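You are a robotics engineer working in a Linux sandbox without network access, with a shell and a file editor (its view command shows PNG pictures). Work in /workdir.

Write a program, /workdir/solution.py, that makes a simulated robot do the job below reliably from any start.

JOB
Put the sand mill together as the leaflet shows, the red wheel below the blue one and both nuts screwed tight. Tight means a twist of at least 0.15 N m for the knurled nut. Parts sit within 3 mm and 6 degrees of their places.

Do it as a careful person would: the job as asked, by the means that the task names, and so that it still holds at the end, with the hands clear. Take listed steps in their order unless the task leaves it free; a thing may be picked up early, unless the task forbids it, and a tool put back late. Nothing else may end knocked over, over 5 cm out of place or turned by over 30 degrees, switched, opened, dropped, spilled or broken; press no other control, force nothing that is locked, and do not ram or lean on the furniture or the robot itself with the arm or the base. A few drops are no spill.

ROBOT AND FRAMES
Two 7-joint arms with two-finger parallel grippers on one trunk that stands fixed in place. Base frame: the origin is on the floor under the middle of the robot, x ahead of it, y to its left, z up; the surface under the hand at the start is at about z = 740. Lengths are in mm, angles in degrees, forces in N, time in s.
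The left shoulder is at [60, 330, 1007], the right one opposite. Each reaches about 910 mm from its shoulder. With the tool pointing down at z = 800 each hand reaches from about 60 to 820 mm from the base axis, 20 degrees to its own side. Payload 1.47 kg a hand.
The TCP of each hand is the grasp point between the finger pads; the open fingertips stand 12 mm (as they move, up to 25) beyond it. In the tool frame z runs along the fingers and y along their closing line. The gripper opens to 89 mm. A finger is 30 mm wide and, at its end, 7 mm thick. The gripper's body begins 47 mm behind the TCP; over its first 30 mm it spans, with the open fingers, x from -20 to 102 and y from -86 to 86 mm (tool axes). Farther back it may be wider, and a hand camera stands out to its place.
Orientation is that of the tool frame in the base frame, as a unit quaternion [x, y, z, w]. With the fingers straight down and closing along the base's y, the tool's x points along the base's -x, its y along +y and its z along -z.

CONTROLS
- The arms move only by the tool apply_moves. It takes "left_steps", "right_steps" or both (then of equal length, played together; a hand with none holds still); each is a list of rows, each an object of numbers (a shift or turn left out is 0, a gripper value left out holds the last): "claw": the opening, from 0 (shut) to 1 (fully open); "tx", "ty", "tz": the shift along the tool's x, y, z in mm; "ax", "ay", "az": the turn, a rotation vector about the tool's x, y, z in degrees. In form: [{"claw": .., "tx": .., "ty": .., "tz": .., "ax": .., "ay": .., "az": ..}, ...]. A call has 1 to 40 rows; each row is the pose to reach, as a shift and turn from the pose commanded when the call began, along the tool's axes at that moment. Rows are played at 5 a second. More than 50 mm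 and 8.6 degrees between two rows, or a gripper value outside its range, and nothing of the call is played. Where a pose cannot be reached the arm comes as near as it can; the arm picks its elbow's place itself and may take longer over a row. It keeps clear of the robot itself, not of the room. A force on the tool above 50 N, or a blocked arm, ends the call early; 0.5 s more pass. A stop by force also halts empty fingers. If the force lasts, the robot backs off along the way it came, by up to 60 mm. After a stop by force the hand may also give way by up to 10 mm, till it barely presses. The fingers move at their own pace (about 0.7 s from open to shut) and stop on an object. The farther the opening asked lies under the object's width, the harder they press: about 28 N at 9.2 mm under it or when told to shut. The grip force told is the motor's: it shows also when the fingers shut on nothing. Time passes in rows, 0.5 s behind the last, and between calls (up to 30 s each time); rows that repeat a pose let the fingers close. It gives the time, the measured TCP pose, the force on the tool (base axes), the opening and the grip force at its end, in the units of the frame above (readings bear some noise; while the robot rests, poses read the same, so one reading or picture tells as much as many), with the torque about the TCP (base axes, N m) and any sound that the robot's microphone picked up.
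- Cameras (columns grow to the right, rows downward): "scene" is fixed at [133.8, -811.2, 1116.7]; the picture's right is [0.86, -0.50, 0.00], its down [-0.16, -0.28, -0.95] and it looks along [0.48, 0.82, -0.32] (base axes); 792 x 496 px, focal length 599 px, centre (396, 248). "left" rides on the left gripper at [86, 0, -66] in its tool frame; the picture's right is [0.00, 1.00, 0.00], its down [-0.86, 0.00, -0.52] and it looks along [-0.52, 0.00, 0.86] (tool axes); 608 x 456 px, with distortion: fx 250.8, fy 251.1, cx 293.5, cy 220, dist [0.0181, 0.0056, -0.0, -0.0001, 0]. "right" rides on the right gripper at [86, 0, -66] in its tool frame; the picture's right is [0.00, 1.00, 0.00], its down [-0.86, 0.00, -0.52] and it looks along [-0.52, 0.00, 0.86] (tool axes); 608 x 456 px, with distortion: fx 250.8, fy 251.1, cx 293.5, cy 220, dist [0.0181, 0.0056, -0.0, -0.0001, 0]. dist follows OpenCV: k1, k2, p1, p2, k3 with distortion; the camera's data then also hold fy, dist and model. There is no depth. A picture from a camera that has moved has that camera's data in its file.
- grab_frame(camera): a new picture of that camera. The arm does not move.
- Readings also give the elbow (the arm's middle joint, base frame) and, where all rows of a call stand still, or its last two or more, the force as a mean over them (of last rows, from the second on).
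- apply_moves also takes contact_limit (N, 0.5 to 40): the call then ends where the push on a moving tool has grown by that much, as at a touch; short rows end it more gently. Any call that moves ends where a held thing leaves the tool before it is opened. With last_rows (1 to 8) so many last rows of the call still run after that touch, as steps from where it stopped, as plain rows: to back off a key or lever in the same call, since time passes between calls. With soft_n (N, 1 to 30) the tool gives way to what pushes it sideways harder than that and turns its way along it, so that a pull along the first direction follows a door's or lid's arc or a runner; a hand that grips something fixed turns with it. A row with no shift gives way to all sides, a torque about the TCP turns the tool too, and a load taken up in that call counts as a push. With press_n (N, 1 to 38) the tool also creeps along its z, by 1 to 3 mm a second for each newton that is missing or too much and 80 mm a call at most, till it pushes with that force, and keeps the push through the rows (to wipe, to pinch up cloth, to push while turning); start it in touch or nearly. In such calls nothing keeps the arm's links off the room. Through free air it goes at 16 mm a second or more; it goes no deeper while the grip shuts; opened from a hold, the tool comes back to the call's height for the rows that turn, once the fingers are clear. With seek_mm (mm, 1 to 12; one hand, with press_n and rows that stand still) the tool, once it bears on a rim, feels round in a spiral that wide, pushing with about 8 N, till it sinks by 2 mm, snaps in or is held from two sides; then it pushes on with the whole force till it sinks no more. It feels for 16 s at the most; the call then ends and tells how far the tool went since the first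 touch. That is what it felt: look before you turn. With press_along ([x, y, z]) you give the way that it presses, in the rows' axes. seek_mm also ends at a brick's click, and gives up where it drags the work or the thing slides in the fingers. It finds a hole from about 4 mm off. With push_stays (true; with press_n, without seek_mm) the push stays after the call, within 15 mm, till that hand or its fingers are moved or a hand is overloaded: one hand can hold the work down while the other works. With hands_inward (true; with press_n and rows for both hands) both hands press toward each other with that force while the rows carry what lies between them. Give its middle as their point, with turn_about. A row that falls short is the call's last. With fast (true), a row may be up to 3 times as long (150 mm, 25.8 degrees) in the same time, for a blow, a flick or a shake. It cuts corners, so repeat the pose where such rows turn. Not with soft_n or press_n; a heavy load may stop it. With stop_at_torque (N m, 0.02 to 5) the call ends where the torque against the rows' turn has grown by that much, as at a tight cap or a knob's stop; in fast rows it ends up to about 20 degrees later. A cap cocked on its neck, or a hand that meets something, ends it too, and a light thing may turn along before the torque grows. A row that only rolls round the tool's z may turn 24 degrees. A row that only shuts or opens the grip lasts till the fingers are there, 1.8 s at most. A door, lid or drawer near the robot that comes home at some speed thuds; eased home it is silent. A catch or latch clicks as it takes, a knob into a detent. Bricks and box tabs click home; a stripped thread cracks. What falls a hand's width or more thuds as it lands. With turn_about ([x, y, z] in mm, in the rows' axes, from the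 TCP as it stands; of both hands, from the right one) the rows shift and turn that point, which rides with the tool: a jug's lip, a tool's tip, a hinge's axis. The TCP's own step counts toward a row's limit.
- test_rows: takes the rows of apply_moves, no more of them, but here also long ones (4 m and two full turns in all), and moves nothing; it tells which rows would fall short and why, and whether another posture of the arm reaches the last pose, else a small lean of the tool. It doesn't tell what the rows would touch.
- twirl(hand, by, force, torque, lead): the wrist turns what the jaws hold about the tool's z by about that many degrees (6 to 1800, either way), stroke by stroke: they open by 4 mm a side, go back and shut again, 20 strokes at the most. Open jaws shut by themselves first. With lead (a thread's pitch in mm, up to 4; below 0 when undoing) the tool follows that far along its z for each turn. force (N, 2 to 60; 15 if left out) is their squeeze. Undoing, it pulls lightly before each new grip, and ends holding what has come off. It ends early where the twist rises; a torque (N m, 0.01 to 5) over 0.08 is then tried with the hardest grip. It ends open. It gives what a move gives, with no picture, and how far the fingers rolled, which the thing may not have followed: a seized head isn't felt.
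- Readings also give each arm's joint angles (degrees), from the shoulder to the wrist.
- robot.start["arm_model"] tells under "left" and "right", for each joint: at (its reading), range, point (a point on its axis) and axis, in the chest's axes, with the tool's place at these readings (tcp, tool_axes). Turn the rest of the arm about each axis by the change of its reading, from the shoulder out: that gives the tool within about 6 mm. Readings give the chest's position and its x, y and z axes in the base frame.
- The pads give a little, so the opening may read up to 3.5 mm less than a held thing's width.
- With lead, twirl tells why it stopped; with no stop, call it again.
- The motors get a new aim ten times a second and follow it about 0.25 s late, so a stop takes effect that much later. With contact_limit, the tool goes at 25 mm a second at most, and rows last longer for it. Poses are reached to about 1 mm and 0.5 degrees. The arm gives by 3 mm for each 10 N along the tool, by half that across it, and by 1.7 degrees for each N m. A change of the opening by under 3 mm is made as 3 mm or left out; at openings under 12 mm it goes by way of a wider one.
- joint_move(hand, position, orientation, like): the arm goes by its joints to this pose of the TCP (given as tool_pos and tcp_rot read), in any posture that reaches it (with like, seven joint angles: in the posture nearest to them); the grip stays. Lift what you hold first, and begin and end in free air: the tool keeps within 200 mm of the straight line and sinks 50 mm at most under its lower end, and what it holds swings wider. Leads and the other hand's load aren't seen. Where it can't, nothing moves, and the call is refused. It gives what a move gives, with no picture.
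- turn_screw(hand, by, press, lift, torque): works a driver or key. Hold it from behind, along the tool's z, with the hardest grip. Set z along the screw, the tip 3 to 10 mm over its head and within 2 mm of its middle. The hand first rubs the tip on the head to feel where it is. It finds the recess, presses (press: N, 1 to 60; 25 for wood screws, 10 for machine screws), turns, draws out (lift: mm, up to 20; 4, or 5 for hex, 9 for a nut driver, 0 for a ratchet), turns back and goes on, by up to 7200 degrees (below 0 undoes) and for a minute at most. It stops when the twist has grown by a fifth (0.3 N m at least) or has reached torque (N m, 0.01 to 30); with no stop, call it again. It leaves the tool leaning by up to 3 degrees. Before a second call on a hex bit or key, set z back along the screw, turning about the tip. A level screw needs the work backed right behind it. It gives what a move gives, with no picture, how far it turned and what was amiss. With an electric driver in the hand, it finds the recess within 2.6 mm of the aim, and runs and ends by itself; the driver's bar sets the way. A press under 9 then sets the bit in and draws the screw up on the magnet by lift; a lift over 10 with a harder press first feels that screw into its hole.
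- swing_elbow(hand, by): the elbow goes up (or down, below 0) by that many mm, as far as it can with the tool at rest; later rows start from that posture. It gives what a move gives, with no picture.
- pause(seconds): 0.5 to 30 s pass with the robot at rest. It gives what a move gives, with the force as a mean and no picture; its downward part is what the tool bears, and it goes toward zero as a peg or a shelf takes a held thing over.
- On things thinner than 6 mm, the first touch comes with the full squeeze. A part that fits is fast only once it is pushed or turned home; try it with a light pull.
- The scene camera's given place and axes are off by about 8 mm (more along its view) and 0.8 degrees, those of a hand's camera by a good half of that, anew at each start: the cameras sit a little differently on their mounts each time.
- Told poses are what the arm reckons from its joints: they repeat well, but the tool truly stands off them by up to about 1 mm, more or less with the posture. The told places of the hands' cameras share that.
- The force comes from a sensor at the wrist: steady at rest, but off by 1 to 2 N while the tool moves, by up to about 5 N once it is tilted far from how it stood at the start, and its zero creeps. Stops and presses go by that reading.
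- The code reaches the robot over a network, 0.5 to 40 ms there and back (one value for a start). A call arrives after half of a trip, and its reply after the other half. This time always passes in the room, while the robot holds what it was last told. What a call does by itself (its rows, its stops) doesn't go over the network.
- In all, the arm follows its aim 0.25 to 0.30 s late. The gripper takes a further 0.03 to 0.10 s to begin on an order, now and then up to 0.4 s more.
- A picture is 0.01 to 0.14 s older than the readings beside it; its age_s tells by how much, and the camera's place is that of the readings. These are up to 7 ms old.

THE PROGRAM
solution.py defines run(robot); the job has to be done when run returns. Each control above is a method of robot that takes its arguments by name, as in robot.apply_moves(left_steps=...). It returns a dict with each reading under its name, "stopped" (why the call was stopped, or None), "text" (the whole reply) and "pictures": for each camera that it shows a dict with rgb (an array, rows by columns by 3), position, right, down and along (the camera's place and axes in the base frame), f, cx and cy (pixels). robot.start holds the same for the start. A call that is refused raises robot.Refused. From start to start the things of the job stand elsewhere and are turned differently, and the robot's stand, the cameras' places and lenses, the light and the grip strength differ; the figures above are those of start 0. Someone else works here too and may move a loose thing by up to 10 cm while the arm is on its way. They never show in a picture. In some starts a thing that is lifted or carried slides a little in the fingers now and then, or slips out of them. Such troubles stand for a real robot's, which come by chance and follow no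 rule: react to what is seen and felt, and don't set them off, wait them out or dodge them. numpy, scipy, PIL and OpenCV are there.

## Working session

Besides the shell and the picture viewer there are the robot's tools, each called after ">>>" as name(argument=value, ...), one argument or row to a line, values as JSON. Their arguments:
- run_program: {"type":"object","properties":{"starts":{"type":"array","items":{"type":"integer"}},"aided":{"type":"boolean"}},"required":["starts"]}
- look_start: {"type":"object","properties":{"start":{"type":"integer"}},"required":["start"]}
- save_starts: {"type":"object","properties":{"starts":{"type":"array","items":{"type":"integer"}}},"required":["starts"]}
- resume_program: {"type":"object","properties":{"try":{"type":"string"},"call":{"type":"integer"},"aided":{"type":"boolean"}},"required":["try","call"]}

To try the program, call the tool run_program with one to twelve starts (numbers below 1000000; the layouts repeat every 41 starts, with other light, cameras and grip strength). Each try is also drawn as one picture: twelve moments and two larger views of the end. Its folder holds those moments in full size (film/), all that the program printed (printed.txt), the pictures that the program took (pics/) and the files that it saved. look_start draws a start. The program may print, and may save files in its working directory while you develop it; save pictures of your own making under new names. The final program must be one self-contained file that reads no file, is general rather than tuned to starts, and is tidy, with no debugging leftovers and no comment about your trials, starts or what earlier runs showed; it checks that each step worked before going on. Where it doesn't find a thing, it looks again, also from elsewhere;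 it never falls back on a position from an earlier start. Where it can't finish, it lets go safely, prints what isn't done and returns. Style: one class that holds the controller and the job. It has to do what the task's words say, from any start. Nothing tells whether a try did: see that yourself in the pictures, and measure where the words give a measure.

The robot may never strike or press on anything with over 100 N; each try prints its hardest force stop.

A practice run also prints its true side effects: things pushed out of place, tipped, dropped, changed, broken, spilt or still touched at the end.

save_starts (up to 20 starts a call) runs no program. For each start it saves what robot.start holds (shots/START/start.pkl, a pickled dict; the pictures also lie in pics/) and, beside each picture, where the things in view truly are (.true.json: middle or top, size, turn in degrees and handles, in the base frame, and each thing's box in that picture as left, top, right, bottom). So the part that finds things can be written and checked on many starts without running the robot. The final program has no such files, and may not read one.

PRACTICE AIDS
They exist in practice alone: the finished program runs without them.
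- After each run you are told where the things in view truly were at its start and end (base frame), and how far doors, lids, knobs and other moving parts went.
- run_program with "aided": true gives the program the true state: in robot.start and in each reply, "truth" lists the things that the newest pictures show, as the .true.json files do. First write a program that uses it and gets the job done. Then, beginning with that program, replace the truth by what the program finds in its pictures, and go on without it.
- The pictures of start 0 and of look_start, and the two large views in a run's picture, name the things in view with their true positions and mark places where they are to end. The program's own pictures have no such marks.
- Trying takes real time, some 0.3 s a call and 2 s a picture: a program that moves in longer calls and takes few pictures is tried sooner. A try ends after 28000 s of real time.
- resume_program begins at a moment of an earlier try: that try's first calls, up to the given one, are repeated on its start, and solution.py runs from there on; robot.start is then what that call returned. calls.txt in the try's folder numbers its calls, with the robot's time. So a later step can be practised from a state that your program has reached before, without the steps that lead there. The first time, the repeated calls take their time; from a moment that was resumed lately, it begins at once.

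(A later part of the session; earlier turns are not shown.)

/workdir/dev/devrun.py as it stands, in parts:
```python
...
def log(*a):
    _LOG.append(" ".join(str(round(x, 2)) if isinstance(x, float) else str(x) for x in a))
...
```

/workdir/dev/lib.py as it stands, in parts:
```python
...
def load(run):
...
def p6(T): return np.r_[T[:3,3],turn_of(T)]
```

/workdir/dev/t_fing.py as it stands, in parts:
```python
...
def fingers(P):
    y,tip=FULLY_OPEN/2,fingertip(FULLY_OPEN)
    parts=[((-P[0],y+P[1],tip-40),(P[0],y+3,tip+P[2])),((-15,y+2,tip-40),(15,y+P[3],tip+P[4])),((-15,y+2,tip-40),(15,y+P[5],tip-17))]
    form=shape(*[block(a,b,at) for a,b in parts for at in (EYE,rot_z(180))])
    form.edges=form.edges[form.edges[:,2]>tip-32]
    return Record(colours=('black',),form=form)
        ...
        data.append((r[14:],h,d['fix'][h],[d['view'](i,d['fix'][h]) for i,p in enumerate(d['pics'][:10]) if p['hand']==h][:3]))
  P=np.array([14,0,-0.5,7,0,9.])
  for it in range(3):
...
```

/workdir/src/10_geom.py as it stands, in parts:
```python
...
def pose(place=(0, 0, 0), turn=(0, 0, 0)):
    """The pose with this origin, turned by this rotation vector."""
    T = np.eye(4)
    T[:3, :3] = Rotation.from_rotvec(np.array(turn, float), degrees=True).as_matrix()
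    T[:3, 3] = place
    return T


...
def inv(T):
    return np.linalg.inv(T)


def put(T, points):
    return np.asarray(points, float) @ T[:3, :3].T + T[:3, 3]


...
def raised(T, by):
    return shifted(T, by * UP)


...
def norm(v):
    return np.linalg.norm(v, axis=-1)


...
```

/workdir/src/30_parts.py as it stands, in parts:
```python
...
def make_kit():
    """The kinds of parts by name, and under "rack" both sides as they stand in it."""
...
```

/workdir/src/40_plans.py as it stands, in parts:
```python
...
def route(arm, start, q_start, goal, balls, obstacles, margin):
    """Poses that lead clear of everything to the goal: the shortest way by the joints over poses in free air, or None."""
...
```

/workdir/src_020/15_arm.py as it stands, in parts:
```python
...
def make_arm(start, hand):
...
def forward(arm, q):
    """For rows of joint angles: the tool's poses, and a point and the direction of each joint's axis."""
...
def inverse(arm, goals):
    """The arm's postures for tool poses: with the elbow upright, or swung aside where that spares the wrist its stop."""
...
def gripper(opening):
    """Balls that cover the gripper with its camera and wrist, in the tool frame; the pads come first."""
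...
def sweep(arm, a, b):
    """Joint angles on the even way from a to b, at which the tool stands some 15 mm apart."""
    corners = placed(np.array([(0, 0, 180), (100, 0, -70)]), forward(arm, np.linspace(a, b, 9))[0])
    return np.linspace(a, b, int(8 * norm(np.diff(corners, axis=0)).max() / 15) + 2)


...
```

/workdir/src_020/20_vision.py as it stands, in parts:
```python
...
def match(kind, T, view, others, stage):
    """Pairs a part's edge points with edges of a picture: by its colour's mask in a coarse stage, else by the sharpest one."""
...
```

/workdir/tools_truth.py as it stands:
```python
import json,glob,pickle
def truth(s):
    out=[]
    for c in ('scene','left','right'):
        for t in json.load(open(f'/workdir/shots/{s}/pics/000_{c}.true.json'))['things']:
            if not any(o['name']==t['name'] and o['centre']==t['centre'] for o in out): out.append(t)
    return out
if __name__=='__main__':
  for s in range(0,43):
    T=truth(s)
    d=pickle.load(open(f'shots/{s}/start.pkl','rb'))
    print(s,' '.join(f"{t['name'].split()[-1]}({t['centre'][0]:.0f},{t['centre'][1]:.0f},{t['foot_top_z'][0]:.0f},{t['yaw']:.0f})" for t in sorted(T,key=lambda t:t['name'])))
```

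View /workdir/start0/pics/000_scene.png

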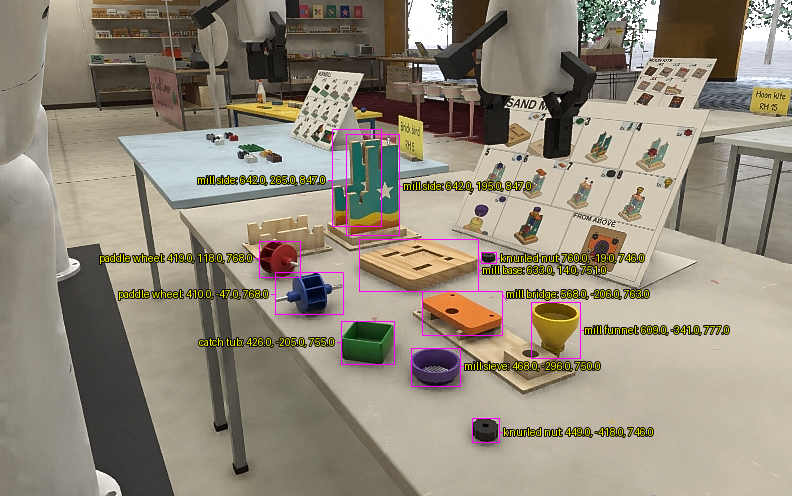

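```bash
cd /workdir && ls runs | tail -30; ls runs/021_start2; ls dev; cat dev/lg.sh dev/sl.sh dev/ev.py dev/ov.py dev/t_drag.py dev/t_plan.py
```

```text
012_start35
012_start36
012_start8
012_start9
013_start18
013_start33
014_start33
015_start18
015_start33
016_start18
016_start33
017_start18
018_start18
019_start18
020_start18
020_start2
020_start27
020_start34
021_start1
021_start13
021_start2
021_start22
021_start24
021_start27
021_start3
021_start36
021_start5
021_start7
021_start8
021_start9
calls.txt
dev.pkl
film
film.png
log.txt
pics
printed.txt
solution.py
ba1.pkl
ba1.py
base0.py
cal0.pkl
cal1.pkl
cal2.pkl
cal22.pkl
cal24.pkl
cal25.pkl
cal3.pkl
cal34.pkl
cal35.pkl
cal36.pkl
cal8.pkl
cal9.pkl
cam0.py
crop.py
devrun.py
dims1.py
dims2.py
dims3.py
dims4.py
ev.py
kin0.py
lagstat.py
lg.sh
lib.py
mont.py
ov.py
raw.py
sl.sh
t.py
t_arm.py
t_det.py
t_det2.py
t_drag.py
t_fing.py
t_ov.py
t_plan.py
t_shade.py
t_sieve.py
top.py
two.sh
x1.py
x2.py
x3.py
x4.py
x5.py
#!/bin/bash
# lg.sh run : compact log
grep -v "guess\|joint_move\|TEXT \[\"stopped in row\|^  File\|^    [~^a-z]" /workdir/runs/$1/log.txt | sed -e 's/ cpu[0-9]*//; s/ q\[[^]]*\]//; s/apply_moves //; s/ view-aim.*//; s/stopped in row \([0-9]*\) ([a-z]* hand): /STOP\1 /; s/the force on the tool changed by as much as was asked; the commanded pose now lies on the row.s line, as far along as the tool got/touch/; s/  */ /g' | cut -c1-${2:-200}
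#!/bin/bash
# sl.sh run 'from-regex' nth lines : short log from the nth match on
/workdir/dev/lg.sh $1 400 | sed -e "s/, 'press_along': [^]]*\]//; s/ miss\[.*//; s/ M\[[^]]*\]//; s/{'contact_limit': \([0-9]*\)}/CL\1/; s/ look \([lr]\)[a-z]* v[0-9]*/ look \1/" | awk -v n=${3:-1} "/$2/{c++} c>=n" | grep -v "${X:-bearer\| lag}" | head -${4:-50} | cut -c1-${W:-130}
"""ev.py runprefix : slides, slips, sounds"""
import sys,glob,re
for d in sorted(glob.glob(f'/workdir/runs/{sys.argv[1]}_*'),key=lambda p:int(p.split('start')[-1])):
    out=[];name='';call=''
    for l in open(d+'/log.txt'):
        m=re.match(r'plan (\S+ ?\S*?) (left|right)',l)
        if m: name=m[1]
        m=re.match(r'\s*(#\d+) ([\d.]+)s',l)
        if m:
            call=m[1]; f=re.search(r' w([\d.]+)/([\d.]+)',l)
            if f and 1.5<float(f[2])<17 : out.append(f'{call} {name} weak {f[1]}/{f[2]}')
        if l.startswith('  grip'):
            v=[float(x) for x in re.findall(r'-?\d+\.?\d*',l)]
            if max(map(abs,v[:6]))>1.5 or v[6]<0.7: out.append(f'{call} {name} grip {[round(x,1) for x in v]}')
        if 'heard' in l: out.append(f"{call} {name} {re.search(r'heard[^]]*',l)[0]}")
        if 'left the' in l or 'slipped' in l: out.append(f'{call} {name} {l.strip()[-90:]}')
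    print(d.split('/')[-1],len(out)); [print('   ',o) for o in out[:int(sys.argv[2]) if len(sys.argv)>2 else 7]]
"""ov.py run call[:focus[:half]] ... : overlays (state after the look) on the pictures taken at these calls"""
from lib import *
kit=make_kit(); d=load(sys.argv[1]); ims=[]; size=int(os.environ.get('S',480))
for a in sys.argv[2:]:
    a=a.split(':'); call=int(a[0]); i=[p['call'] for p in d['pics']].index(call); v=d['view'](i)
    s=d['snap'].get(call+1,d['snap'][call]); P=dict(s['poses']); h=d['snap'][call]['held'] and (s['held'] or d['snap'][call]['held'])
    if h and h.hand==v.hand: P[h.name]=v.tool@inv(h.hold.tool)
    items={n:(kit[n.split()[0]].form,T) for n,T in P.items()}
    focus=a[1].replace('_',' ') if len(a)>1 and a[1] else None
    if focus:
        c=project(v,put(items[focus][1],items[focus][0].centre)); r=float(a[2]) if len(a)>2 else 1.15*items[focus][0].radius*250/norm(put(items[focus][1],items[focus][0].centre)-v.pose[:3,3])
        crop=np.r_[c-r,c+r]
    else: crop=np.array([0,0,608,456.])
    sc=size/(crop[2]-crop[0]); M=np.array([[sc,0,-crop[0]*sc],[0,sc,-crop[1]*sc]])
    im=cv2.warpAffine(np.clip(v.rgb*(170/np.percentile(v.rgb,80)),0,255).astype(np.uint8),M,(size,int(round((crop[3]-crop[1])*sc))),flags=cv2.INTER_CUBIC)
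    if not os.environ.get('RAW'):
      for n,(f,T) in items.items():
        e=contour(f,T,v,[it for m,it in items.items() if m!=n])
        for p,o in zip(e.pixels,e.outline): cv2.circle(im,tuple(np.round((p-crop[:2])*sc*8).astype(int)),7,(255,0,255) if o else (0,255,255),-1,cv2.LINE_AA,3)
    ims.append(im)
tile(ims,'/workdir/v/a.png',min(len(ims),int(os.environ.get('C',2))))
from lib import *
from tools_truth import truth
kit=make_kit(); FX=make_fixtures()
def world(s):
    TR=truth(s); b=[t for t in TR if 'base' in t['name']][0]; B=pose((*b['centre'][:2],762),(0,0,b['yaw']))
    S=min((t['centre'] for t in TR if t['name']=='mill side'),key=lambda c:c[1]); R=pose((S[0],S[1],762))
    P={'base':B,'side 1':R@RACK_SLOTS[0],'side 2':R@RACK_SLOTS[1]}; w=['red wheel','blue wheel']; n=['nut 1','nut 2']
    for t in TR:
        k=t['name'].split()[-1]
        if k in('base','side','leaflet'): continue
        name=w.pop(0) if k=='wheel' else n.pop(0) if k=='nut' else k; kind=kit[name.split()[0]]
        T=rot_z(t['yaw'])@(kind.rests[1] if k=='funnel' and t['tilt']>30 else kind.rests[0]); P[name]=shifted(T,np.array(t['centre'])-middle_of(kind,T)); P[name][2,3]+=max(0,740-put(P[name],kind.form.edges[:,:3])[:,2].min())
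    fx=[(f,R) for f in FX]+[(shape(solid([[(-4, 0), (200, 0), (200, 270), (152, 270)]], (-215,215), rot_x(90))),pose((S[0]+165,0,740)))]
    st=pickle.load(open(f'/workdir/shots/{s}/start.pkl','rb')); arms={h:make_arm(st,h) for h in HANDS}
    ground=cv2.convexHull(np.vstack([put(T,f.cloud)[:,:2] for f,T in fx+[(kit[n.split()[0]].form,T) for n,T in P.items()]]).astype(np.float32))
    return P,fx,arms,ground
if __name__=='__main__':
  for s in range(41):
    P,fx,arms,ground=world(s); B=P['base']; t0=time.time(); st=strain_at(arms,kit,B[None])[0]
    if st>0.3:
        loose={n:(kit[n.split()[0]].form,T) for n,T in P.items() if n!='base'}
        sh=workplace(arms,kit,B,ground,fx,list(loose.values()))
        if sh is None: print(s,'NONE'); continue
        way=[n for n,t in loose.items() if clearance(lane(kit['base'],B,sh),[t]).min()<6]
        h=plan(arms,kit['base'],B,None,[shifted(B,sh)],fx+[t for n,t in loose.items() if n not in way],None,0)
        print(s,round(st,2),sh,int(norm(sh)),way,h and (h.hand,round(h.effort,1),int(angle_between(h.hold.tool[:3,2],-UP))),round(time.time()-t0,1))
from lib import *
kit=make_kit(); d=load(sys.argv[1]); name=sys.argv[2].replace('_',' '); s=d['snap'][int(sys.argv[3]) if len(sys.argv)>3 else max(d['snap'])]; kind=kit[name.split()[0]]
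P=s['poses']; others=d['fixtures']+[(kit[n.split()[0]].form,T) for n,T in P.items() if n!=name]
for h in HANDS:
    arm=make_arm(d['start'],h)
    for T,seated in ((P[name],False),(P['base']@STEPS[name][0],True)):
        print(h,seated,effort(arm,kind,T,kind.holds,others,seated)[0])
        if len(kind.twins)==1:
            q,st=inverse(arm,T@np.array([x.tool for x in kind.holds])); print('    q7',q[:,6].round(),st.round(1),room(arm,q,gripper(26),others).min(1).round())
print(arm.limits)
```

```bash
cd /workdir && python dev/ev.py 021 9; python dev/ev.py 020 9
```

```text
021_start1 1
    #48 tub grip [-0.3, 0.0, 0.0, -0.0, -0.1, 0.0, 0.6]
021_start2 2
    #81 tub grip [0.3, -0.2, 0.1, 0.0, -0.1, -0.0, 0.7]
    #196 bridge grip [0.5, 0.1, 0.2, -0.1, -0.2, 0.2, 0.6]
021_start3 58
    #50 tub grip [-0.0, -0.0, 0.1, -0.0, -0.1, 0.0, 0.7]
    #52 tub grip [-0.1, 0.0, 0.1, -0.0, -0.1, 0.0, 0.7]
    #70 side 1 weak 11.9/6.6
    #73 side 1 grip [-1.0, 0.2, 3.1, 1.0, 2.8, -0.0, 0.9]
    #79 side 1 grip [-0.1, 0.3, 4.6, 1.0, -1.6, -0.1, 0.9]
    #81 side 1 grip [-1.7, -0.1, 1.6, -0.3, 3.0, 0.5, 0.8]
    #106 side 1 grip [-0.3, -0.0, -0.0, -0.1, -0.3, 0.1, 0.6]
    #108 side 1 grip [-0.0, -0.2, -0.0, 0.0, 5.3, 0.4, 0.7]
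    #133 side 1 grip [0.2, 0.1, 0.0, 0.2, 0.1, -0.3, 0.7]
021_start5 72
    #50 tub grip [-0.0, -0.0, -0.1, -0.0, -0.3, 0.0, 0.5]
    #52 tub weak 54.1/12.0
    #54 tub grip [0.8, -0.0, 0.0, -0.1, -0.2, 0.0, 0.5]
    #56 tub grip [0.0, -0.0, -0.0, -0.0, -0.1, 0.0, 0.5]
    #63 tub grip [-0.1, -0.1, -0.1, -0.0, 0.1, 0.0, 0.5]
    #70 tub grip [-0.0, -0.1, -0.0, -0.0, 0.1, 0.0, 0.6]
    #77 tub grip [-0.0, -0.1, -0.0, -0.0, 0.0, 0.0, 0.6]
    #84 tub grip [-0.1, -0.0, -0.0, -0.0, 0.1, 0.0, 0.5]
    #86 tub grip [0.0, -0.1, -0.0, -0.0, 0.0, -0.0, 0.6]
021_start7 7
    #657 side 2 heard: thud, thud, thud'
    #670 side 2 grip [0.0, -0.0, 0.0, -0.1, 0.0, 0.0, 0.3]
    #694 side 2 grip [-0.1, 0.0, -0.0, 0.0, -0.0, 0.0, 0.3]
    #696 side 2 pped (left hand): the held thing left the tool; the commanded pose is now the measured one
    #696 side 2 heard: thud', 'stopped (left hand): the held thing left the tool; the commanded pose is now the measured one'
    #696 side 2 ed (left hand): the held thing left the tool; the commanded pose is now the measured one']
    #696 side 2 SETBACK the side 2 has slipped out of the fingers
021_start8 2
    #148 tub grip [-0.3, -0.0, 0.0, -0.0, 0.2, 0.0, 0.7]
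    #151 tub grip [1.1, -0.1, 2.0, 0.1, -2.3, -0.0, 0.7]
021_start9 3
    #47 tub grip [-0.6, -0.1, 0.7, 0.0, -0.4, 0.0, 0.7]
    #50 tub grip [-0.0, 0.0, -0.0, -0.0, 0.0, -0.0, 0.7]
    #262 sieve grip [-2.1, -0.2, 0.2, -0.6, 7.8, 0.1, 0.9]
021_start13 3
    #123 side 2 heard: thud, thud, thud, thud'
    #139 side 2 grip [-3.4, -0.2, 1.1, -1.1, 7.9, -0.1, 0.9]
    #347 side 2 grip [-0.8, -0.0, 0.8, -0.1, 5.3, -0.1, 0.8]
021_start22 4
    #62 tub grip [-0.4, 0.1, 0.0, -0.0, -0.1, -0.0, 0.6]
    #66 tub grip [-0.3, -0.0, 0.1, 0.0, -0.0, -0.0, 0.6]
    #68 tub grip [-0.1, 0.0, 0.1, -0.0, 0.0, -0.0, 0.7]
    #363 funnel grip [-2.1, -0.0, 2.3, 0.1, -0.8, 0.1, 0.8]
021_start24 3
    #49 tub grip [0.3, -0.0, 0.1, -0.0, -0.0, 0.0, 0.7]
    #53 tub grip [-0.0, 0.1, 0.1, -0.0, -0.0, 0.0, 0.7]
    #55 tub grip [-0.1, 0.0, 0.1, -0.0, -0.0, 0.0, 0.7]
021_start27 2
    #48 tub grip [-0.1, 0.0, 0.1, -0.0, -0.1, 0.0, 0.7]
    #50 tub grip [-0.0, -0.0, 0.1, 0.0, -0.1, 0.0, 0.6]
021_start36 7
    #86 side 1 grip [-5.7, 0.1, -1.0, 0.2, -0.3, -0.1, 1.0]
    #137 red wheel grip [1.0, -0.0, 8.5, -0.0, 2.4, -0.0, 0.8]
    #158 blue wheel w 6 (right hand): the held thing left the tool; the commanded pose is now the measured one
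    #158 blue wheel 6 (right hand): the held thing left the tool; the commanded pose is now the measured one']
    #158 blue wheel SETBACK the blue wheel has slipped out of the fingers
    #195 blue wheel grip [1.1, 0.1, 5.6, 0.0, 1.9, -0.0, 0.9]
    #305 funnel grip [6.0, -0.0, -0.7, -0.2, 1.9, -0.0, 0.9]
020_start2 0
020_start18 0
020_start27 3
    #48 tub grip [0.1, 0.1, 0.1, -0.0, -0.1, 0.0, 0.6]
    #50 tub grip [0.1, 0.0, 0.1, -0.0, -0.1, -0.0, 0.7]
    #65 side 1 grip [-5.7, 0.5, -1.0, 0.6, -0.5, 0.1, 1.0]
020_start34 0
```

```bash
cd /workdir && python - <<'E'
import pickle
d=pickle.load(open('shots/0/start.pkl','rb'))
print(d.keys()); print(d['text'][:1500])
E
cat shots/0/pics/000_scene.true.json | head -60
```

```text
dict_keys(['stopped', 'text', 'time_s', 'left_tool_pos', 'left_tcp_rot', 'left_ft_force', 'left_ft_torque', 'left_grip_width', 'left_finger_force', 'left_joint angles', 'left_elbow', 'right_tool_pos', 'right_tcp_rot', 'right_ft_force', 'right_ft_torque', 'right_grip_width', 'right_finger_force', 'right_joint angles', 'right_elbow', 'chest position', 'chest axes', 'pictures', 'arm_model'])
time_s: 0.0
left_tool_pos: [436.9, 152.3, 1069.3]
left_tcp_rot: [0.0, 1.0, 0.0, 0.0]
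left_ft_force: [0.0, 0.0, 0.0]
left_ft_torque: [0.0, 0.0, 0.0]
left_grip_width: 88.8
left_finger_force: 0.0
left_joint angles: [40.1, -12.5, -13.2, 112.9, -2.9, 79.3, -152.3]
left_elbow: [57.0, 348.0, 1303.9]
right_tool_pos: [562.9, -322.6, 1013.9]
right_tcp_rot: [0.001, 1.0, 0.0, 0.0]
right_ft_force: [0.0, 0.0, 0.0]
right_ft_torque: [0.0, 0.0, 0.0]
right_grip_width: 88.8
right_finger_force: 0.1
right_joint angles: [108.9, -38.0, -86.6, 101.0, -38.3, 83.4, -151.5]
right_elbow: [167.0, -481.7, 1240.0]
chest position: [-0.1, 0.0, 1007.0]
chest axes: [[1.0, -0.0002, 0.0], [0.0002, 1.0, 0.0], [0.0, 0.0, 1.0]]
{"time_s": 0.0, "things": [{"name": "mill base", "centre": [633.0, 14.0, 751.0], "size": [150.0, 155.0, 22.0], "yaw": 100.0, "tilt": 0, "foot_top_z": [740.0, 762.0], "box": [359, 239, 478, 291]}, {"name": "catch tub", "centre": [426.0, -205.0, 755.0], "size": [54.0, 54.0, 30.0], "yaw": 44.0, "tilt": 0, "foot_top_z": [740.0, 770.0], "box": [341, 321, 394, 364]}, {"name": "mill side", "centre": [642.0, 265.0, 847.0], "size": [12.0, 107.0, 201.0], "yaw": -90.0, "tilt": 0, "foot_top_z": [747.0, 948.0], "box": [332, 129, 381, 226]}, {"name": "mill side", "centre": [642.0, 195.0, 847.0], "size": [12.0, 107.0, 201.0], "yaw": -90.0, "tilt": 0, "foot_top_z": [747.0, 948.0], "box": [346, 134, 399, 235]}, {"name": "paddle wheel", "centre": [419.0, 118.0, 768.0], "size": [104.0, 56.0, 56.0], "yaw": 110.0, "tilt": 6, "foot_top_z": [737.0, 798.0], "box": [259, 241, 300, 277]}, {"name": "paddle wheel", "centre": [410.0, -47.0, 768.0], "size": [104.0, 56.0, 56.0], "yaw": -1.0, "tilt": 6, "foot_top_z": [737.0, 798.0], "box": [275, 272, 343, 314]}, {"name": "mill bridge", "centre": [568.0, -206.0, 763.0], "size": [110.0, 58.0, 10.0], "yaw": -86.0, "tilt": 0, "foot_top_z": [758.0, 768.0],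 "box": [422, 291, 502, 335]}, {"name": "mill funnel", "centre": [609.0, -341.0, 777.0], "size": [55.0, 55.0, 62.0], "yaw": -64.0, "tilt": 0, "foot_top_z": [746.0, 808.0], "box": [531, 302, 580, 358]}, {"name": "mill sieve", "centre": [468.0, -296.0, 750.0], "size": [58.0, 58.0, 21.0], "yaw": -69.0, "tilt": 0, "foot_top_z": [740.0, 761.0], "box": [411, 348, 460, 386]}, {"name": "knurled nut", "centre": [760.0, -19.0, 746.0], "size": [26.0, 26.0, 13.0], "yaw": 10.0, "tilt": 0, "foot_top_z": [740.0, 753.0], "box": [481, 252, 496, 263]}, {"name": "knurled nut", "centre": [449.0, -418.0, 746.0], "size": [26.0, 26.0, 13.0], "yaw": 125.0, "tilt": 0, "foot_top_z": [740.0, 753.0], "box": [472, 418, 499, 442]}]}
```

```bash
cd /workdir && for s in 8 5 24 3 7 13; do echo == $s; grep -n -B2 "SETBACK.*no way" runs/021_start$s/log.txt | head -8 | cut -c1-260; done; grep -h SETBACK runs/02[01]_*/log.txt | sort | uniq -c | sort -rn
```

```text
== 8
281-  grip [-0.33 -0.    0.01 -0.02  0.24  0.02] 0.69
282-plan tub right 6.86 [ 454.12 -257.77  800.62   92.4   134.04  -16.26] [ 569.8    75.12  792.63 -128.12  104.97   22.84] True
283:SETBACK it found no way there; nothing moved
284:SETBACK it found no way there; nothing moved
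285:SETBACK it found no way there; nothing moved
286:SETBACK it found no way there; nothing moved
287:SETBACK it found no way there; nothing moved
288:SETBACK it found no way there; nothing moved
== 5
831-plan tub right 12.43 [ 300.   -500.   1090.    -76.07  163.14    0.  ] [463.05 -28.23 769.59  26.   150.29  -6.95] False
832-  #357 619.0s cpu46 joint_move l n0  pos[300.6, 499.3, 1090.2] q[-36, -36, 0, 128, 0, 87, 95] F[0.1, -0.2, 0.3] M[0.01, -0.04, 0.0] w88.8/0.2  miss[ 0.6 -0.7  0.2][-0.1  -0.21  0.1 ]
833:SETBACK it found no way there; nothing moved
--
854-plan tub right 11.75 [ 300.   -500.   1090.    -76.07  163.14    0.  ] [633.05  91.77 769.59  26.   150.29  -6.95] False
855-  #368 644.5s cpu51 joint_move l n0  pos[300.6, 500.2, 1090.3] q[-36, -35, 1, 128, 1, 87, 94] F[0.1, 0.1, 0.0] M[-0.01, -0.04, -0.01] w88.8/0.0  miss[0.6 0.2 0.3][-0.2  -0.16 -0.05]
856:SETBACK it found no way there; nothing moved
== 24
561-plan bridge left 5.39 [ 472.35 -257.39  819.43  122.87  121.43  -10.26] [576.78   3.15 947.33   5.25 170.27  -0.46] True
562-  #252 420.8s cpu35 joint_move l n0  pos[472.7, -246.9, 877.1] q[53, 48, -1, 63, 7, 62, 139] F[1.1, 0.0, -0.7] M[-0.02, 0.16, -0.02] w58.0/27.8  miss[ 0.41  0.36 -1.47][0.23 0.2  0.17]
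563:SETBACK it found no way there; nothing moved
== 3
== 7
== 13
     16 SETBACK the mill isn't where it was
     13 SETBACK it found no way there; nothing moved
     10 SETBACK no hand can bring the nut 1 to its seat
      9 SETBACK the side 1 doesn't go home
      8 SETBACK the side 2 doesn't go home
      8 SETBACK no hand can bring the side 2 to its seat
      6 SETBACK the base hasn't followed the hand
      5 SETBACK the side 1 can't be lined up with its seat
      5 SETBACK no hand can bring the blue wheel to its seat
      4 SETBACK something lies where the tub was to be set down
      3 SETBACK the tub doesn't go home
      3 SETBACK the side 2 can't be lined up with its seat
      3 SETBACK no hand can bring the side 1 to its seat
      1 SETBACK the tub isn't between the pads
      1 SETBACK the tub has slipped out of the fingers
      1 SETBACK the side 2 has slipped out of the fingers
      1 SETBACK the nut 1 doesn't go home
      1 SETBACK the funnel isn't between the pads
      1 SETBACK the blue wheel isn't where it was
      1 SETBACK the blue wheel has slipped out of the fingers
      1 SETBACK the blue wheel doesn't sit right
      1 SETBACK the base, the sides or the leaflet can't be made out
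      1 SETBACK a part has come out of its seat
```

```bash
cd /workdir && grep -n "refus\|Refus" runs/021_start8/calls.txt | head -5 | cut -c1-400; head -5 runs/021_start8/calls.txt | cut -c1-300; python dev/ov.py 021_start5 50:tub 54:tub; 
```

```text
1 1.6 s apply_moves
2 7.2 s joint_move
3 8.2 s apply_moves
4 13.6 s joint_move
5 15.6 s joint_moveTraceback (most recent call last):
  File "/workdir/dev/ov.py", line 5, in <module>
    a=a.split(':'); call=int(a[0]); i=[p['call'] for p in d['pics']].index(call); v=d['view'](i)
                                      ~~~~~~~~~~~~~~~~~~~~~~~~~~~~~~~~~~~~^^^^^^
ValueError: 50 is not in list
```

```bash
cd /workdir && sed -n 268,283p runs/021_start8/log.txt | cut -c1-220; sed -n 822,833p runs/021_start5/log.txt | cut -c1-220;  sed -n 555,570p runs/021_start24/log.txt | cut -c1-220; python dev/ov.py 021_start5 51:tub 55:tub
```

```text
found tub [ 454.4  -258.07  740.      0.      0.    111.  ] 0.94
plan tub right 6.75 [ 454.36 -257.98  775.74   92.18  134.11  -16.25] [ 569.74   75.43  792.74 -128.25  105.12   22.61] True
  #142 282.7s cpu43 apply_moves r n2  pos[420.1, -130.2, 1069.7] q[28, -13, 1, 114, 0, 79, -151] F[-0.2, -0.3, 0.2] M[0.06, -0.05, -0.01] w62.7/0.1  miss[ 0.1 -0.2 -0.3][ 0.    0.11 -0.11]
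  #143 285.1s cpu43 joint_move r n0  pos[447.7, -240.8, 827.0] q[18, 1, 2, 142, -32, 41, -65] F[0.1, -0.3, 0.1] M[0.06, 0.0, 0.0] w62.7/0.1  miss[ 0.08 -0.38 -0.43][-0.13  0.09 -0.17]
  #144 look right v57 view-aim [ 0.08 -0.38 -0.43] [-0.08  0.05 -0.14]
   follow 0.77 0.77 [-0.26  0.25 -0.12]
  sight [-0.26  0.25 -0.12] [ 0.05  0.03 -0.16] 0.77
  #145 286.1s cpu43 apply_moves r n1  pos[447.7, -240.6, 827.3] q[18, 1, 2, 142, -32, 41, -65] F[0.0, -0.3, 0.0] M[0.06, -0.01, -0.01] w62.7/0.0  miss[ 0.24 -0.37 -0.02][-0.2   0.07  0.07]
  #146 288.9s cpu43 apply_moves r n2 {'contact_limit': 6} pos[453.8, -258.0, 775.7] q[17, 10, 0, 142, -39, 33, -60] F[-0.1, -0.2, 0.0] M[0.04, -0.02, 0.0] w62.7/0.0  miss[-0.32 -0.23  0.08][-0.2   0.07  0.07]
  #147 290.1s cpu43 apply_moves r n2  pos[453.8, -257.9, 775.9] q[17, 10, 0, 142, -39, 33, -60] F[-0.1, -0.4, 0.7] M[0.1, -0.05, 0.0] w54.1/27.7  miss[-0.32 -0.13  0.28][-0.2   0.07  0.07]
  #148 291.2s cpu43 apply_moves r n3  pos[453.9, -257.5, 800.6] q[17, 6, 1, 143, -36, 36, -64] F[-0.2, 0.0, -0.1] M[0.03, -0.05, 0.0] w54.1/28.2  miss[-0.22  0.27 -0.02][-0.2   0.07  0.07]
  #149 look right v58 view-aim [-0.22  0.27 -0.02] [-0.14  0.06  0.08]
   follow 0.69 0.69 [ 0.12 -0.36 -0.06]
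  grip [-0.33 -0.    0.01 -0.02  0.24  0.02] 0.69
plan tub right 6.86 [ 454.12 -257.77  800.62   92.4   134.04  -16.26] [ 569.8    75.12  792.63 -128.12  104.97   22.84] True
SETBACK it found no way there; nothing moved
review side 1 0.95 0.68
review side 2 0.93 0.83
review red wheel 0.81 0.81
review blue wheel 0.85 0.85
review bridge 0.94 0.94
review funnel 0.99 0.99
review sieve 0.0 0.0
review nut 1 0.0 0.0
review nut 2 0.0 0.0
plan tub right 12.43 [ 300.   -500.   1090.    -76.07  163.14    0.  ] [463.05 -28.23 769.59  26.   150.29  -6.95] False
  #357 619.0s cpu46 joint_move l n0  pos[300.6, 499.3, 1090.2] q[-36, -36, 0, 128, 0, 87, 95] F[0.1, -0.2, 0.3] M[0.01, -0.04, 0.0] w88.8/0.2  miss[ 0.6 -0.7  0.2][-0.1  -0.21  0.1 ]
SETBACK it found no way there; nothing moved
  #248 417.1s cpu35 apply_moves l n2 {'contact_limit': 6} pos[471.9, -257.6, 778.3] q[53, 57, 0, 64, 7, 51, 139] F[1.3, 0.0, -0.2] M[-0.01, 0.18, -0.03] w66.8/0.0  miss[-0.45 -0.21 -0.13][-0.34 -0.04  0.11]
  #249 418.3s cpu35 apply_moves l n2  pos[472.8, -257.2, 778.4] q[53, 58, 0, 63, 7, 52, 139] F[1.3, 0.4, 1.1] M[-0.04, 0.26, -0.02] w58.0/28.1  miss[ 0.45  0.19 -0.03][0.06 0.04 0.1 ]
  #250 419.6s cpu35 apply_moves l n4  pos[472.5, -257.3, 819.3] q[54, 54, 0, 62, 7, 56, 139] F[0.9, 0.4, -0.6] M[-0.07, 0.12, 0.0] w58.0/27.9  miss[ 0.15  0.09 -0.13][0.23 0.2  0.17]
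  #251 look left v60 view-aim [ 0.15  0.09 -0.13] [0.23 0.19 0.15]
   follow 0.95 0.95 [ 0.1  -0.67  0.15]
  grip [-0.56  0.1  -0.06  0.01 -0.35  0.1 ] 0.95
plan bridge left 5.39 [ 472.35 -257.39  819.43  122.87  121.43  -10.26] [576.78   3.15 947.33   5.25 170.27  -0.46] True
  #252 420.8s cpu35 joint_move l n0  pos[472.7, -246.9, 877.1] q[53, 48, -1, 63, 7, 62, 139] F[1.1, 0.0, -0.7] M[-0.02, 0.16, -0.02] w58.0/27.8  miss[ 0.41  0.36 -1.47][0.23 0.2  0.17]
SETBACK it found no way there; nothing moved
  #253 422.5s cpu35 joint_move l n0  pos[373.3, -109.1, 1029.3] q[53, 6, -1, 102, 7, 65, 139] F[0.9, 0.2, -0.4] M[-0.05, 0.13, -0.02] w58.0/27.8  miss[-0.2  -0.19  0.73][-0.02 -0.03  0.27]
  #254 425.1s cpu35 joint_move l n0  pos[299.9, 500.2, 1089.7] q[-36, -36, 0, 128, 0, 87, 94] F[1.4, 0.2, -0.4] M[-0.03, 0.2, 0.0] w58.0/27.8  miss[-0.1  0.2 -0.3][ 0.1   0.21 -0.21]
  #255 427.0s cpu35 joint_move r n0  pos[400.5, -400.2, 1070.3] q[-13, -26, 1, 125, 0, 81, 148] F[-0.2, 0.1, -0.4] M[-0.02, -0.03, 0.02] w41.2/0.2  miss[ 0.5 -0.2  0.3][ 0.04 -0.23 -0.08]
  #256 look right v61 view-aim [ 0.5 -0.2  0.3] [ 0.12 -0.16 -0.03]
  #257 428.8s cpu35 joint_move r n0  pos[541.2, -399.7, 1069.9] q[-7, 1, -1, 98, 0, 80, 102] F[-0.2, -0.1, -0.6] M[0.03, -0.05, 0.04] w41.2/0.0  miss[ 1.2  0.3 -0.1][ 0.09  0.07 -0.11]
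  #258 look right v62 view-aim [ 1.2  0.3 -0.1] [ 0.14  0.11 -0.06]
  #259 431.3s cpu35 joint_move r n0  pos[620.1, -220.9, 1069.9] q[11, 20, 0, 75, 0, 86, 151] F[-0.2, 0.2, -0.4] M[-0.02, -0.03, 0.02] w41.2/0.1  miss[ 0.1 -0.9 -0.1][-0.29  0.14 -0.01]
```

```bash
cd /workdir && cat > dev/t_ref.py <<'E'
from lib import *
kit=make_kit()
def case(run,call,goalp):
    d=load(run); s=d['snap'][call]; h=s['held']; hand=h.hand; arm=make_arm(d['start'],hand)
    others=d['fixtures']+[(kit[n.split()[0]].form,T) for n,T in s['poses'].items()]
    goal=raised(pose(goalp[:3],goalp[3:6]),goalp[6])
    balls=gripper(h.hold.width); cloud=put(inv(h.hold.tool),kit[h.name.split()[0]].form.cloud); balls=np.vstack([balls,np.c_[cloud,np.ones(len(cloud))]])
    q0=np.array(s['state'][hand+'_joint angles']); st=route(arm,s['aim'][hand],q0,goal,balls,others,20)
    print(run,hand,q0,p6(s['aim'][hand]))
    for T in st:
        q=inverse(arm,T[None])[0][0]; P=forward(arm,sweep(arm,q0,q))[0][:,:3,3]
        print('  ',q,p6(T),'dev',norm(P-np.linspace(P[0],P[-1],len(P))).max(),'sink',P[[0,-1],2].min()-P[:,2].min()); q0=q
    print(arm.limits)
case('021_start8',149,[569.8,75.12,792.63,-128.12,104.97,22.84,25])
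case('021_start5',357,[463.05,-28.23,769.59,26.,150.29,-6.95,20])
case('021_start24',252,[576.78,3.15,947.33,5.25,170.27,-0.46,41])
E
python dev/t_ref.py
```

```text
021_start8 right [ 16.6   5.5   0.8 142.6 -35.5  36.3 -63.8] [ 454.12 -257.77  800.62   92.4   134.04  -16.26]
   [32.06 15.91  0.   99.97 22.24 58.67 99.93] [ 514.99   31.58  967.63 -128.12  104.97   22.84] dev 40.576491506591275 sink 0.0
   [33.53 39.66  0.   88.77 26.09 46.71 94.91] [ 569.8    75.12  817.63 -128.12  104.97   22.84] dev 7.6767192007252865 sink 0.0
[[-175. -116. -175.   -3. -175.  -95. -175.]
 [ 175.  118.  175.  181.  175.  178.  175.]]
021_start5 right [-35.5 -35.5   0.2 128.3   0.1  87.4  94.6] [ 300.   -500.   1090.    -76.07  163.14    0.  ]
   [ 44.27   7.25   0.   128.13 -41.33  39.68 -84.83] [463.05 -28.23 879.59  26.   150.29  -6.95] dev 140.56557979030865 sink 0.0
   [ 42.43  19.11   0.   128.23 -54.31  30.74 -70.79] [463.05 -28.23 789.59  26.   150.29  -6.95] dev 3.891686531095345 sink 0.0
[[-175. -116. -175.   -3. -175.  -95. -175.]
 [ 175.  118.  175.  181.  175.  178.  175.]]
021_start24 left [ 53.1  48.5  -0.6  62.6   7.1  61.6 139.3] [ 472.29 -247.26  878.57  122.87  121.43  -10.26]
   [  34.03   19.89    0.     83.48   -5.24   68.37 -147.91] [ 576.78    3.15 1028.33    5.25  170.27   -0.46] dev 20.82775836992562 sink 0.0
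   [  33.95   20.46    0.     89.2    -5.5    62.1  -147.36] [576.78   3.15 988.33   5.25 170.27  -0.46] dev 0.47406842099574587 sink 0.0
[[-175. -116. -175.   -3. -175.  -95. -175.]
 [ 175.  118.  175.  181.  175.  178.  175.]]
```

View /workdir/v/a.png

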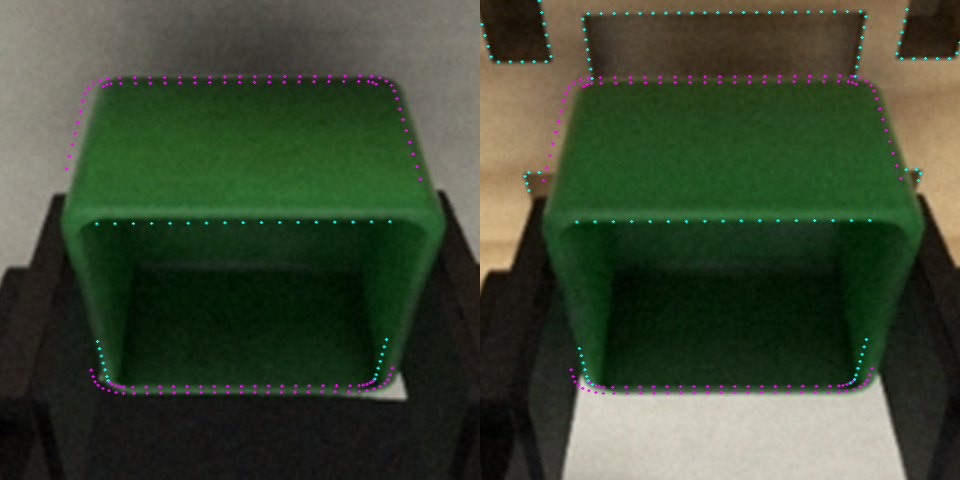

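```bash
cd /workdir && cat > dev/t_ref2.py <<'E'
import re,glob,numpy as np
rows=[]
for f in glob.glob('/workdir/runs/02[01]_*/log.txt'):
    last={}
    for l in open(f):
        m=re.match(r'\s*#(\d+) ([\d.]+)s cpu\d+ (\w+) ([lr]) .*pos\[([^]]*)\] q\[([^]]*)\].* w([\d.]+)/([\d.]+)',l)
        if m:
            q=np.array(eval(m[6])); p=np.array(eval(m[5]))
            if m[3]=='joint_move' and m[4] in last: rows.append((float(m[8])>10,last[m[4]][0],q,f[14:-8],m[1],float(m[2])-t,last[m[4]][1],p))
            last[m[4]]=q,p; t=float(m[2])
for held in (True,False):
    R=[r for r in rows if r[0]==held]; R.sort(key=lambda r:-abs(r[1][6]-r[2][6])); print(held,len(R))
    for r in R[:14 if held else 5]: print('  ',r[1],r[2],r[3],r[4],round(r[5],1),r[6],r[7])
E
python dev/t_ref2.py
```

```text
True 442
   [  35   26    0   97   -7   48 -144] [ 36  24   0 114  14  38 111] 020_start27 48 5.7 [577.4  -6.  889.5] [490.2 -14.8 816.4]
   [  34   26    0   97   -7   48 -144] [ 37  24  -1 114  14  38 110] 021_start27 48 5.7 [577.5  -5.6 889.1] [490.2 -14.6 816.4]
   [16 19 -2 92 12 66 99] [  30   20    3   84   -7   68 -147] 021_start1 165 5.5 [ 613.  -149.8  969.9] [ 585.1  -13.1 1028.2]
   [-36 -36   0 128   0  87  94] [  31   20    4   89   -7   62 -146] 021_start24 266 5.4 [ 299.9  500.2 1089.7] [576.2   4.  988.2]
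   [  36    3    5   95  -15   79 -100] [ 37  35  -4  59   2  86 120] 021_start36 194 5.1 [ 479.7   39.5 1088.1] [ 581.4  -31.6 1025.1]
   [  5  11  -2 106  22  38 143] [ 53  -1   6 116 -34  68 -77] 021_start36 264 5.1 [ 684.5 -268.1 1019.5] [ 396.5   11.7 1010.2]
   [  51    7    1  112  -10   55 -122] [-35 -36   0 128   0  87  95] 021_start5 104 5.0 [408.   67.  954.8] [ 300.  -499.9 1089.8]
   [ -7  20   0 110  12  53  73] [  31   22    1  100   -8   50 -138] 021_start24 52 4.9 [ 590.2 -361.7  858.1] [574.9 -24.  905.9]
   [-35 -35   0 128   0  88  95] [  45    3    9  117  -19   52 -115] 021_start5 398 4.9 [ 299.8 -499.8 1090.4] [401.6  62.9 969.3]
   [  49    0    7  111  -20   59 -114] [-36 -36   0 128   0  87  95] 021_start5 204 4.8 [ 401.7   66.1 1029.4] [ 300.1 -499.6 1089.9]
   [  54   -2    3  114  -23   57 -112] [-36 -36   0 128   0  87  95] 021_start5 346 4.8 [ 397.    63.7 1023.3] [ 299.9 -499.4 1089.5]
   [  53    3    2  118  -21   50 -112] [-36 -35   0 128   0  88  94] 021_start5 265 4.8 [401.6  64.1 960.5] [ 299.8 -500.1 1090.2]
   [-36 -35   0 128   0  88  94] [  29    2   26  118  -22   52 -112] 021_start5 277 4.8 [ 299.8 -500.1 1090.2] [398.4  63.8 974.7]
   [-36 -36   0 128   0  87  95] [  46    2   10  118  -24   51 -110] 021_start5 216 4.9 [ 300.1 -499.6 1089.9] [400.2  65.5 972. ]
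False 1395
   [  31   18    5   88   -7   66 -146] [-13 -26   1 125   0  81 148] 021_start24 279 6.5 [ 566.     2.9 1017.1] [ 400.6  399.8 1069.8]
   [ 11  20   0  75   0  86 152] [  19   20    4   74   -1   86 -137] 021_start13 357 6.4 [ 619.6 -219.5 1069.5] [ 590.3 -110.4 1070.1]
   [ 11  19   0  75   0  85 152] [  20   20    4   74   -1   86 -137] 021_start3 553 6.5 [ 619.8 -219.8 1069.7] [ 589.7 -109.9 1070.3]
   [ 11  20   0  75   0  86 152] [  21   20    2   74   -1   86 -137] 021_start3 622 6.5 [ 620.3 -219.5 1070.2] [ 590.1 -110.  1070.2]
   [ 11  20   0  75   0  86 151] [  21   20    2   74   -1   86 -137] 021_start27 22 6.4 [ 619.8 -219.7 1070. ] [ 590.2 -110.3 1070.1]
```

```bash
cd /workdir && grep -n "^plan\|SETBACK\|^found nut\|placed" runs/021_start24/log.txt | sed -n '1,60p' | cut -c1-200 | tail -32; python dev/t_plan.py 021_start24 nut_1
```

```text
107:plan tub right 5.4 [ 589.75 -351.04  774.21 -124.9   119.35   10.93] [574.78 -23.77 791.21   6.84 169.87  -0.6 ] True
122:plan tub right 4.73 [ 589.7  -350.9   799.17  119.35  124.64  -10.36] [575.03 -23.78 791.33   6.78 169.9   -0.62] True
154:  placed tub [ 0.06  0.04 -0.06] 0.25 0.83
155:plan side 1 left 5.31 [557.39 145.27 924.92 180.     0.18  -0.  ] [ 535.2     7.98  924.92 -132.35 -121.99   -0.  ] True
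170:plan side 1 left 4.71 [ 558.86  144.87  959.92 -179.89   -0.06    0.04] [535.64   6.86 923.82 131.09 123.26  -0.24] True
287:SETBACK the side 1 doesn't go home
309:plan side 1 left 5.24 [ 300.    500.   1090.     76.07  163.14   -0.  ] [ 535.35    7.37  923.92 -130.33 -123.85   -0.6 ] True
341:  placed side 1 [-0.02 -0.19  0.04] 0.2 0.96
342:plan side 2 left 5.87 [559.03 215.64 927.1  179.3    0.53 -15.89] [618.71   1.4  927.15 126.38 117.89 -11.06] True
356:plan side 2 left 5.57 [559.68 214.87 962.11 179.22   0.46 -15.79] [618.9    1.35 927.12 125.8  118.44 -10.89] True
450:  placed side 2 [-0.11 -0.1   0.02] 0.09 0.95
451:plan red wheel right 6.45 [ 388.22 -103.78  802.8   179.37   13.41   -0.15] [ 573.8   -50.12  858.51 -118.14  125.57   10.34] True
466:plan red wheel right 5.7 [ 388.42 -103.79  843.81  179.31   13.55   -0.14] [ 573.78  -50.63  858.46 -118.19  125.61   10.24] True
498:  placed red wheel [ 0.06 -0.64 -0.06] 0.08 0.75
499:plan blue wheel left 6.63 [344.07  91.68 803.01 151.55 -96.75   0.06] [ 576.23    0.3   919.04 -123.14  131.29   -0.  ] True
513:plan blue wheel left 5.38 [344.88  91.58 869.03 150.5  -98.35   0.06] [ 576.13   -0.05  919.16 -131.22 -123.2     0.14] True
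546:  placed blue wheel [ 0.94 -0.02  0.02] 0.17 0.77
547:plan bridge left 5.5 [ 472.34 -257.27  778.64  122.68  121.41  -10.49] [577.33   3.22 947.48   5.4  169.92  -0.47] True
561:plan bridge left 5.39 [ 472.35 -257.39  819.43  122.87  121.43  -10.26] [576.78   3.15 947.33   5.25 170.27  -0.46] True
563:SETBACK it found no way there; nothing moved
581:plan bridge left 5.38 [ 300.    500.   1090.     76.07  163.14   -0.  ] [576.03   4.42 947.33   5.14 170.27  -0.45] True
613:  placed bridge [ 0.25 -0.41  0.06] 0.1 0.97
614:SETBACK no hand can bring the nut 1 to its seat
642:SETBACK no hand can bring the nut 1 to its seat
670:SETBACK no hand can bring the nut 1 to its seat
698:SETBACK no hand can bring the nut 1 to its seat
726:SETBACK no hand can bring the nut 1 to its seat
754:SETBACK no hand can bring the nut 1 to its seat
782:SETBACK no hand can bring the nut 1 to its seat
810:SETBACK no hand can bring the nut 1 to its seat
838:SETBACK no hand can bring the nut 1 to its seat
866:SETBACK no hand can bring the nut 1 to its seat
left False [inf inf inf inf inf inf inf]
left True [1.09  inf  inf  inf  inf  inf  inf]
right False [inf inf inf inf inf inf inf]
right True [1.09  inf  inf  inf  inf  inf  inf]
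[[-175. -116. -175.   -3. -175.  -95. -175.]
 [ 175.  118.  175.  181.  175.  178.  175.]]
```

```bash
cd /workdir && grep -n "^found\|^review nut" runs/021_start24/log.txt | head -24 | cut -c1-160; python - <<'E'
import sys; sys.path.insert(0,'dev')
from lib import *
from tools_truth import truth
for t in truth(24): print(t['name'],t['centre'],t['yaw'],t['tilt'])
d=load('021_start24'); s=d['snap'][max(d['snap'])]
for n,T in s['poses'].items(): print(n,p6(T))
E
```

```text
27:found base 0.64
33:found rack 0.58
42:found red wheel [ 387.47 -104.69  767.8   -75.91   64.8    76.02] 0.8
49:found blue wheel [344.37  91.12 767.8  -18.82  88.55  18.6 ] 0.81
56:found tub [ 589.75 -351.08  740.      0.      0.      2.6 ] 0.86
59:found bridge [ 472.6  -257.29  757.97    0.3     0.01  -90.41] 0.93
64:found funnel [ 574.74 -259.1   740.      0.     -0.      3.19] 0.99
72:found sieve [ 331.28 -350.76  740.     -0.      0.      0.69] 0.83
82:found nut 1 [ 342.35 -465.52  740.      0.     -0.     -2.06] 1.0
89:found nut 2 [ 342.27 -465.47  740.      0.     -0.      0.24] 1.0
307:review nut 1 0.98 0.98
308:review nut 2 0.98 0.98
579:review nut 1 0.98 0.98
580:review nut 2 0.97 0.97
640:review nut 1 0.99 0.99
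641:review nut 2 1.0 1.0
668:review nut 1 1.0 1.0
669:review nut 2 1.0 1.0
696:review nut 1 0.99 0.99
697:review nut 2 1.0 1.0
724:review nut 1 1.0 1.0
725:review nut 2 1.0 1.0
752:review nut 1 1.0 1.0
753:review nut 2 1.0 1.0
mill base [576.0, -13.0, 751.0] -5.0 0
catch tub [590.0, -352.0, 755.0] -177.0 0
mill side [542.0, 215.0, 847.0] -90.0 0
mill side [542.0, 145.0, 847.0] -90.0 0
paddle wheel [389.0, -105.0, 768.0] -82.0 6
paddle wheel [345.0, 91.0, 768.0] -156.0 6
mill bridge [473.0, -258.0, 763.0] -91.0 0
mill funnel [575.0, -259.0, 771.0] -161.0 0
mill sieve [332.0, -351.0, 750.0] 23.0 0
knurled nut [422.0, -8.0, 746.0] -128.0 0
knurled nut [342.0, -465.0, 746.0] -3.0 0
base [575.43 -13.39 762.     0.     0.    -3.8 ]
tub [574.73 -23.87 757.     0.     0.    -3.8 ]
side 1 [533.98 -11.14 762.     0.     0.    -3.8 ]
side 2 [616.8  -16.64 762.     0.     0.    -3.8 ]
red wheel [573.44 -43.32 824.     2.98  89.96  -2.98]
blue wheel [576.29  -0.42 884.     2.98  89.96  -2.98]
bridge [576.58   4.07 927.     0.     0.    -3.8 ]
funnel [ 574.45 -258.88  741.07   -0.24    0.1   -22.36]
sieve [ 331.7  -350.18  740.51   -0.18   -0.07   -0.46]
nut 1 [ 342.48 -464.81  740.31    0.02   -0.23   -1.94]
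nut 2 [ 342.39 -464.81  740.24   -0.07   -0.27    0.01]
```

```bash
cd /workdir && cp -r src src_021 && sed -i 's/P=np.array(\[14,0,-0.5,7,0,9.\])/P=np.array(eval(sys.argv[1]))/; s/y,tip=FULLY_OPEN\/2,fingertip(FULLY_OPEN)/y,tip=FULLY_OPEN\/2,fingertip(FULLY_OPEN)+P[6]/; s/(-15,y+2,tip-40)/(-15,y+1.6,tip-40)/g' dev/t_fing.py && python dev/t_fing.py "[14,0,-0.5,7.7,-0.15,8.9,-1]"
```

```text
shift mean [-0.1  -0.2  -0.08  0.55] sd [0.33 0.35 0.36 0.04]
[-15.    46.   -18.11] 432 3.12 0.37
[-15.    46.   -11.92] 441 2.91 0.36
[-15.    46.    -6.81] 286 2.8 0.34
[-15.    46.    -0.34] 271 2.63 0.29
[-15.    46.     5.89] 190 2.49 0.3
[-15.    46.     9.61] 96 2.26 0.23
[-14.    44.4  -17.89] 575 0.15 0.29
[-14.    44.4  -11.71] 384 0.14 0.27
[-14.    44.4   -5.54] 576 0.11 0.28
[-14.    44.4    0.63] 384 0.1 0.25
[-14.    44.4    5.57] 383 0.08 0.27
[-12.3  44.4  10.1] 574 -0.25 0.4
[-15.    46.   -18.19] 457 3.09 0.38
[-15.    46.   -12.03] 453 2.89 0.37
[-15.    46.    -6.82] 282 2.77 0.35
[-15.    46.    -0.37] 279 2.61 0.34
[-15.   46.    5.9] 189 2.47 0.35
[-13.13  46.    10.53] 349 2.62 0.57
[-6.36 44.4  10.51] 384 0.07 0.18
[-5.89 46.   10.86] 338 3.1 0.26
[ 0.   44.4  10.51] 574 0.1 0.24
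[ 0.28 46.   10.86] 248 3.19 0.32
[ 6.36 44.4  10.51] 384 0.12 0.25
[ 6.2  46.   10.86] 335 3.31 0.34
[11.45 44.4  10.51] 384 0.08 0.33
[13.13 45.96 10.73] 536 1.48 2.63
[15.   47.52 10.86] 192 -0.13 0.3
[15.   50.58 10.86] 192 -0.09 0.34
[ 15.    52.1  -17.76] 535 2.74 1.6
[ 15.    52.1  -11.55] 377 2.63 1.44
[15.   52.09 -6.38] 571 1.27 1.9
[15.   52.1  -0.35] 576 0.22 0.32
[15.   52.1   5.88] 384 0.16 0.33
[15.   52.1   9.61] 192 0.05 0.28
[ 15.    53.3  -18.77] 382 -0.14 1.37
[ 15.    53.3  -12.38] 576 -0.25 1.39
[15.   53.3  -7.27] 192 -0.35 1.25
```

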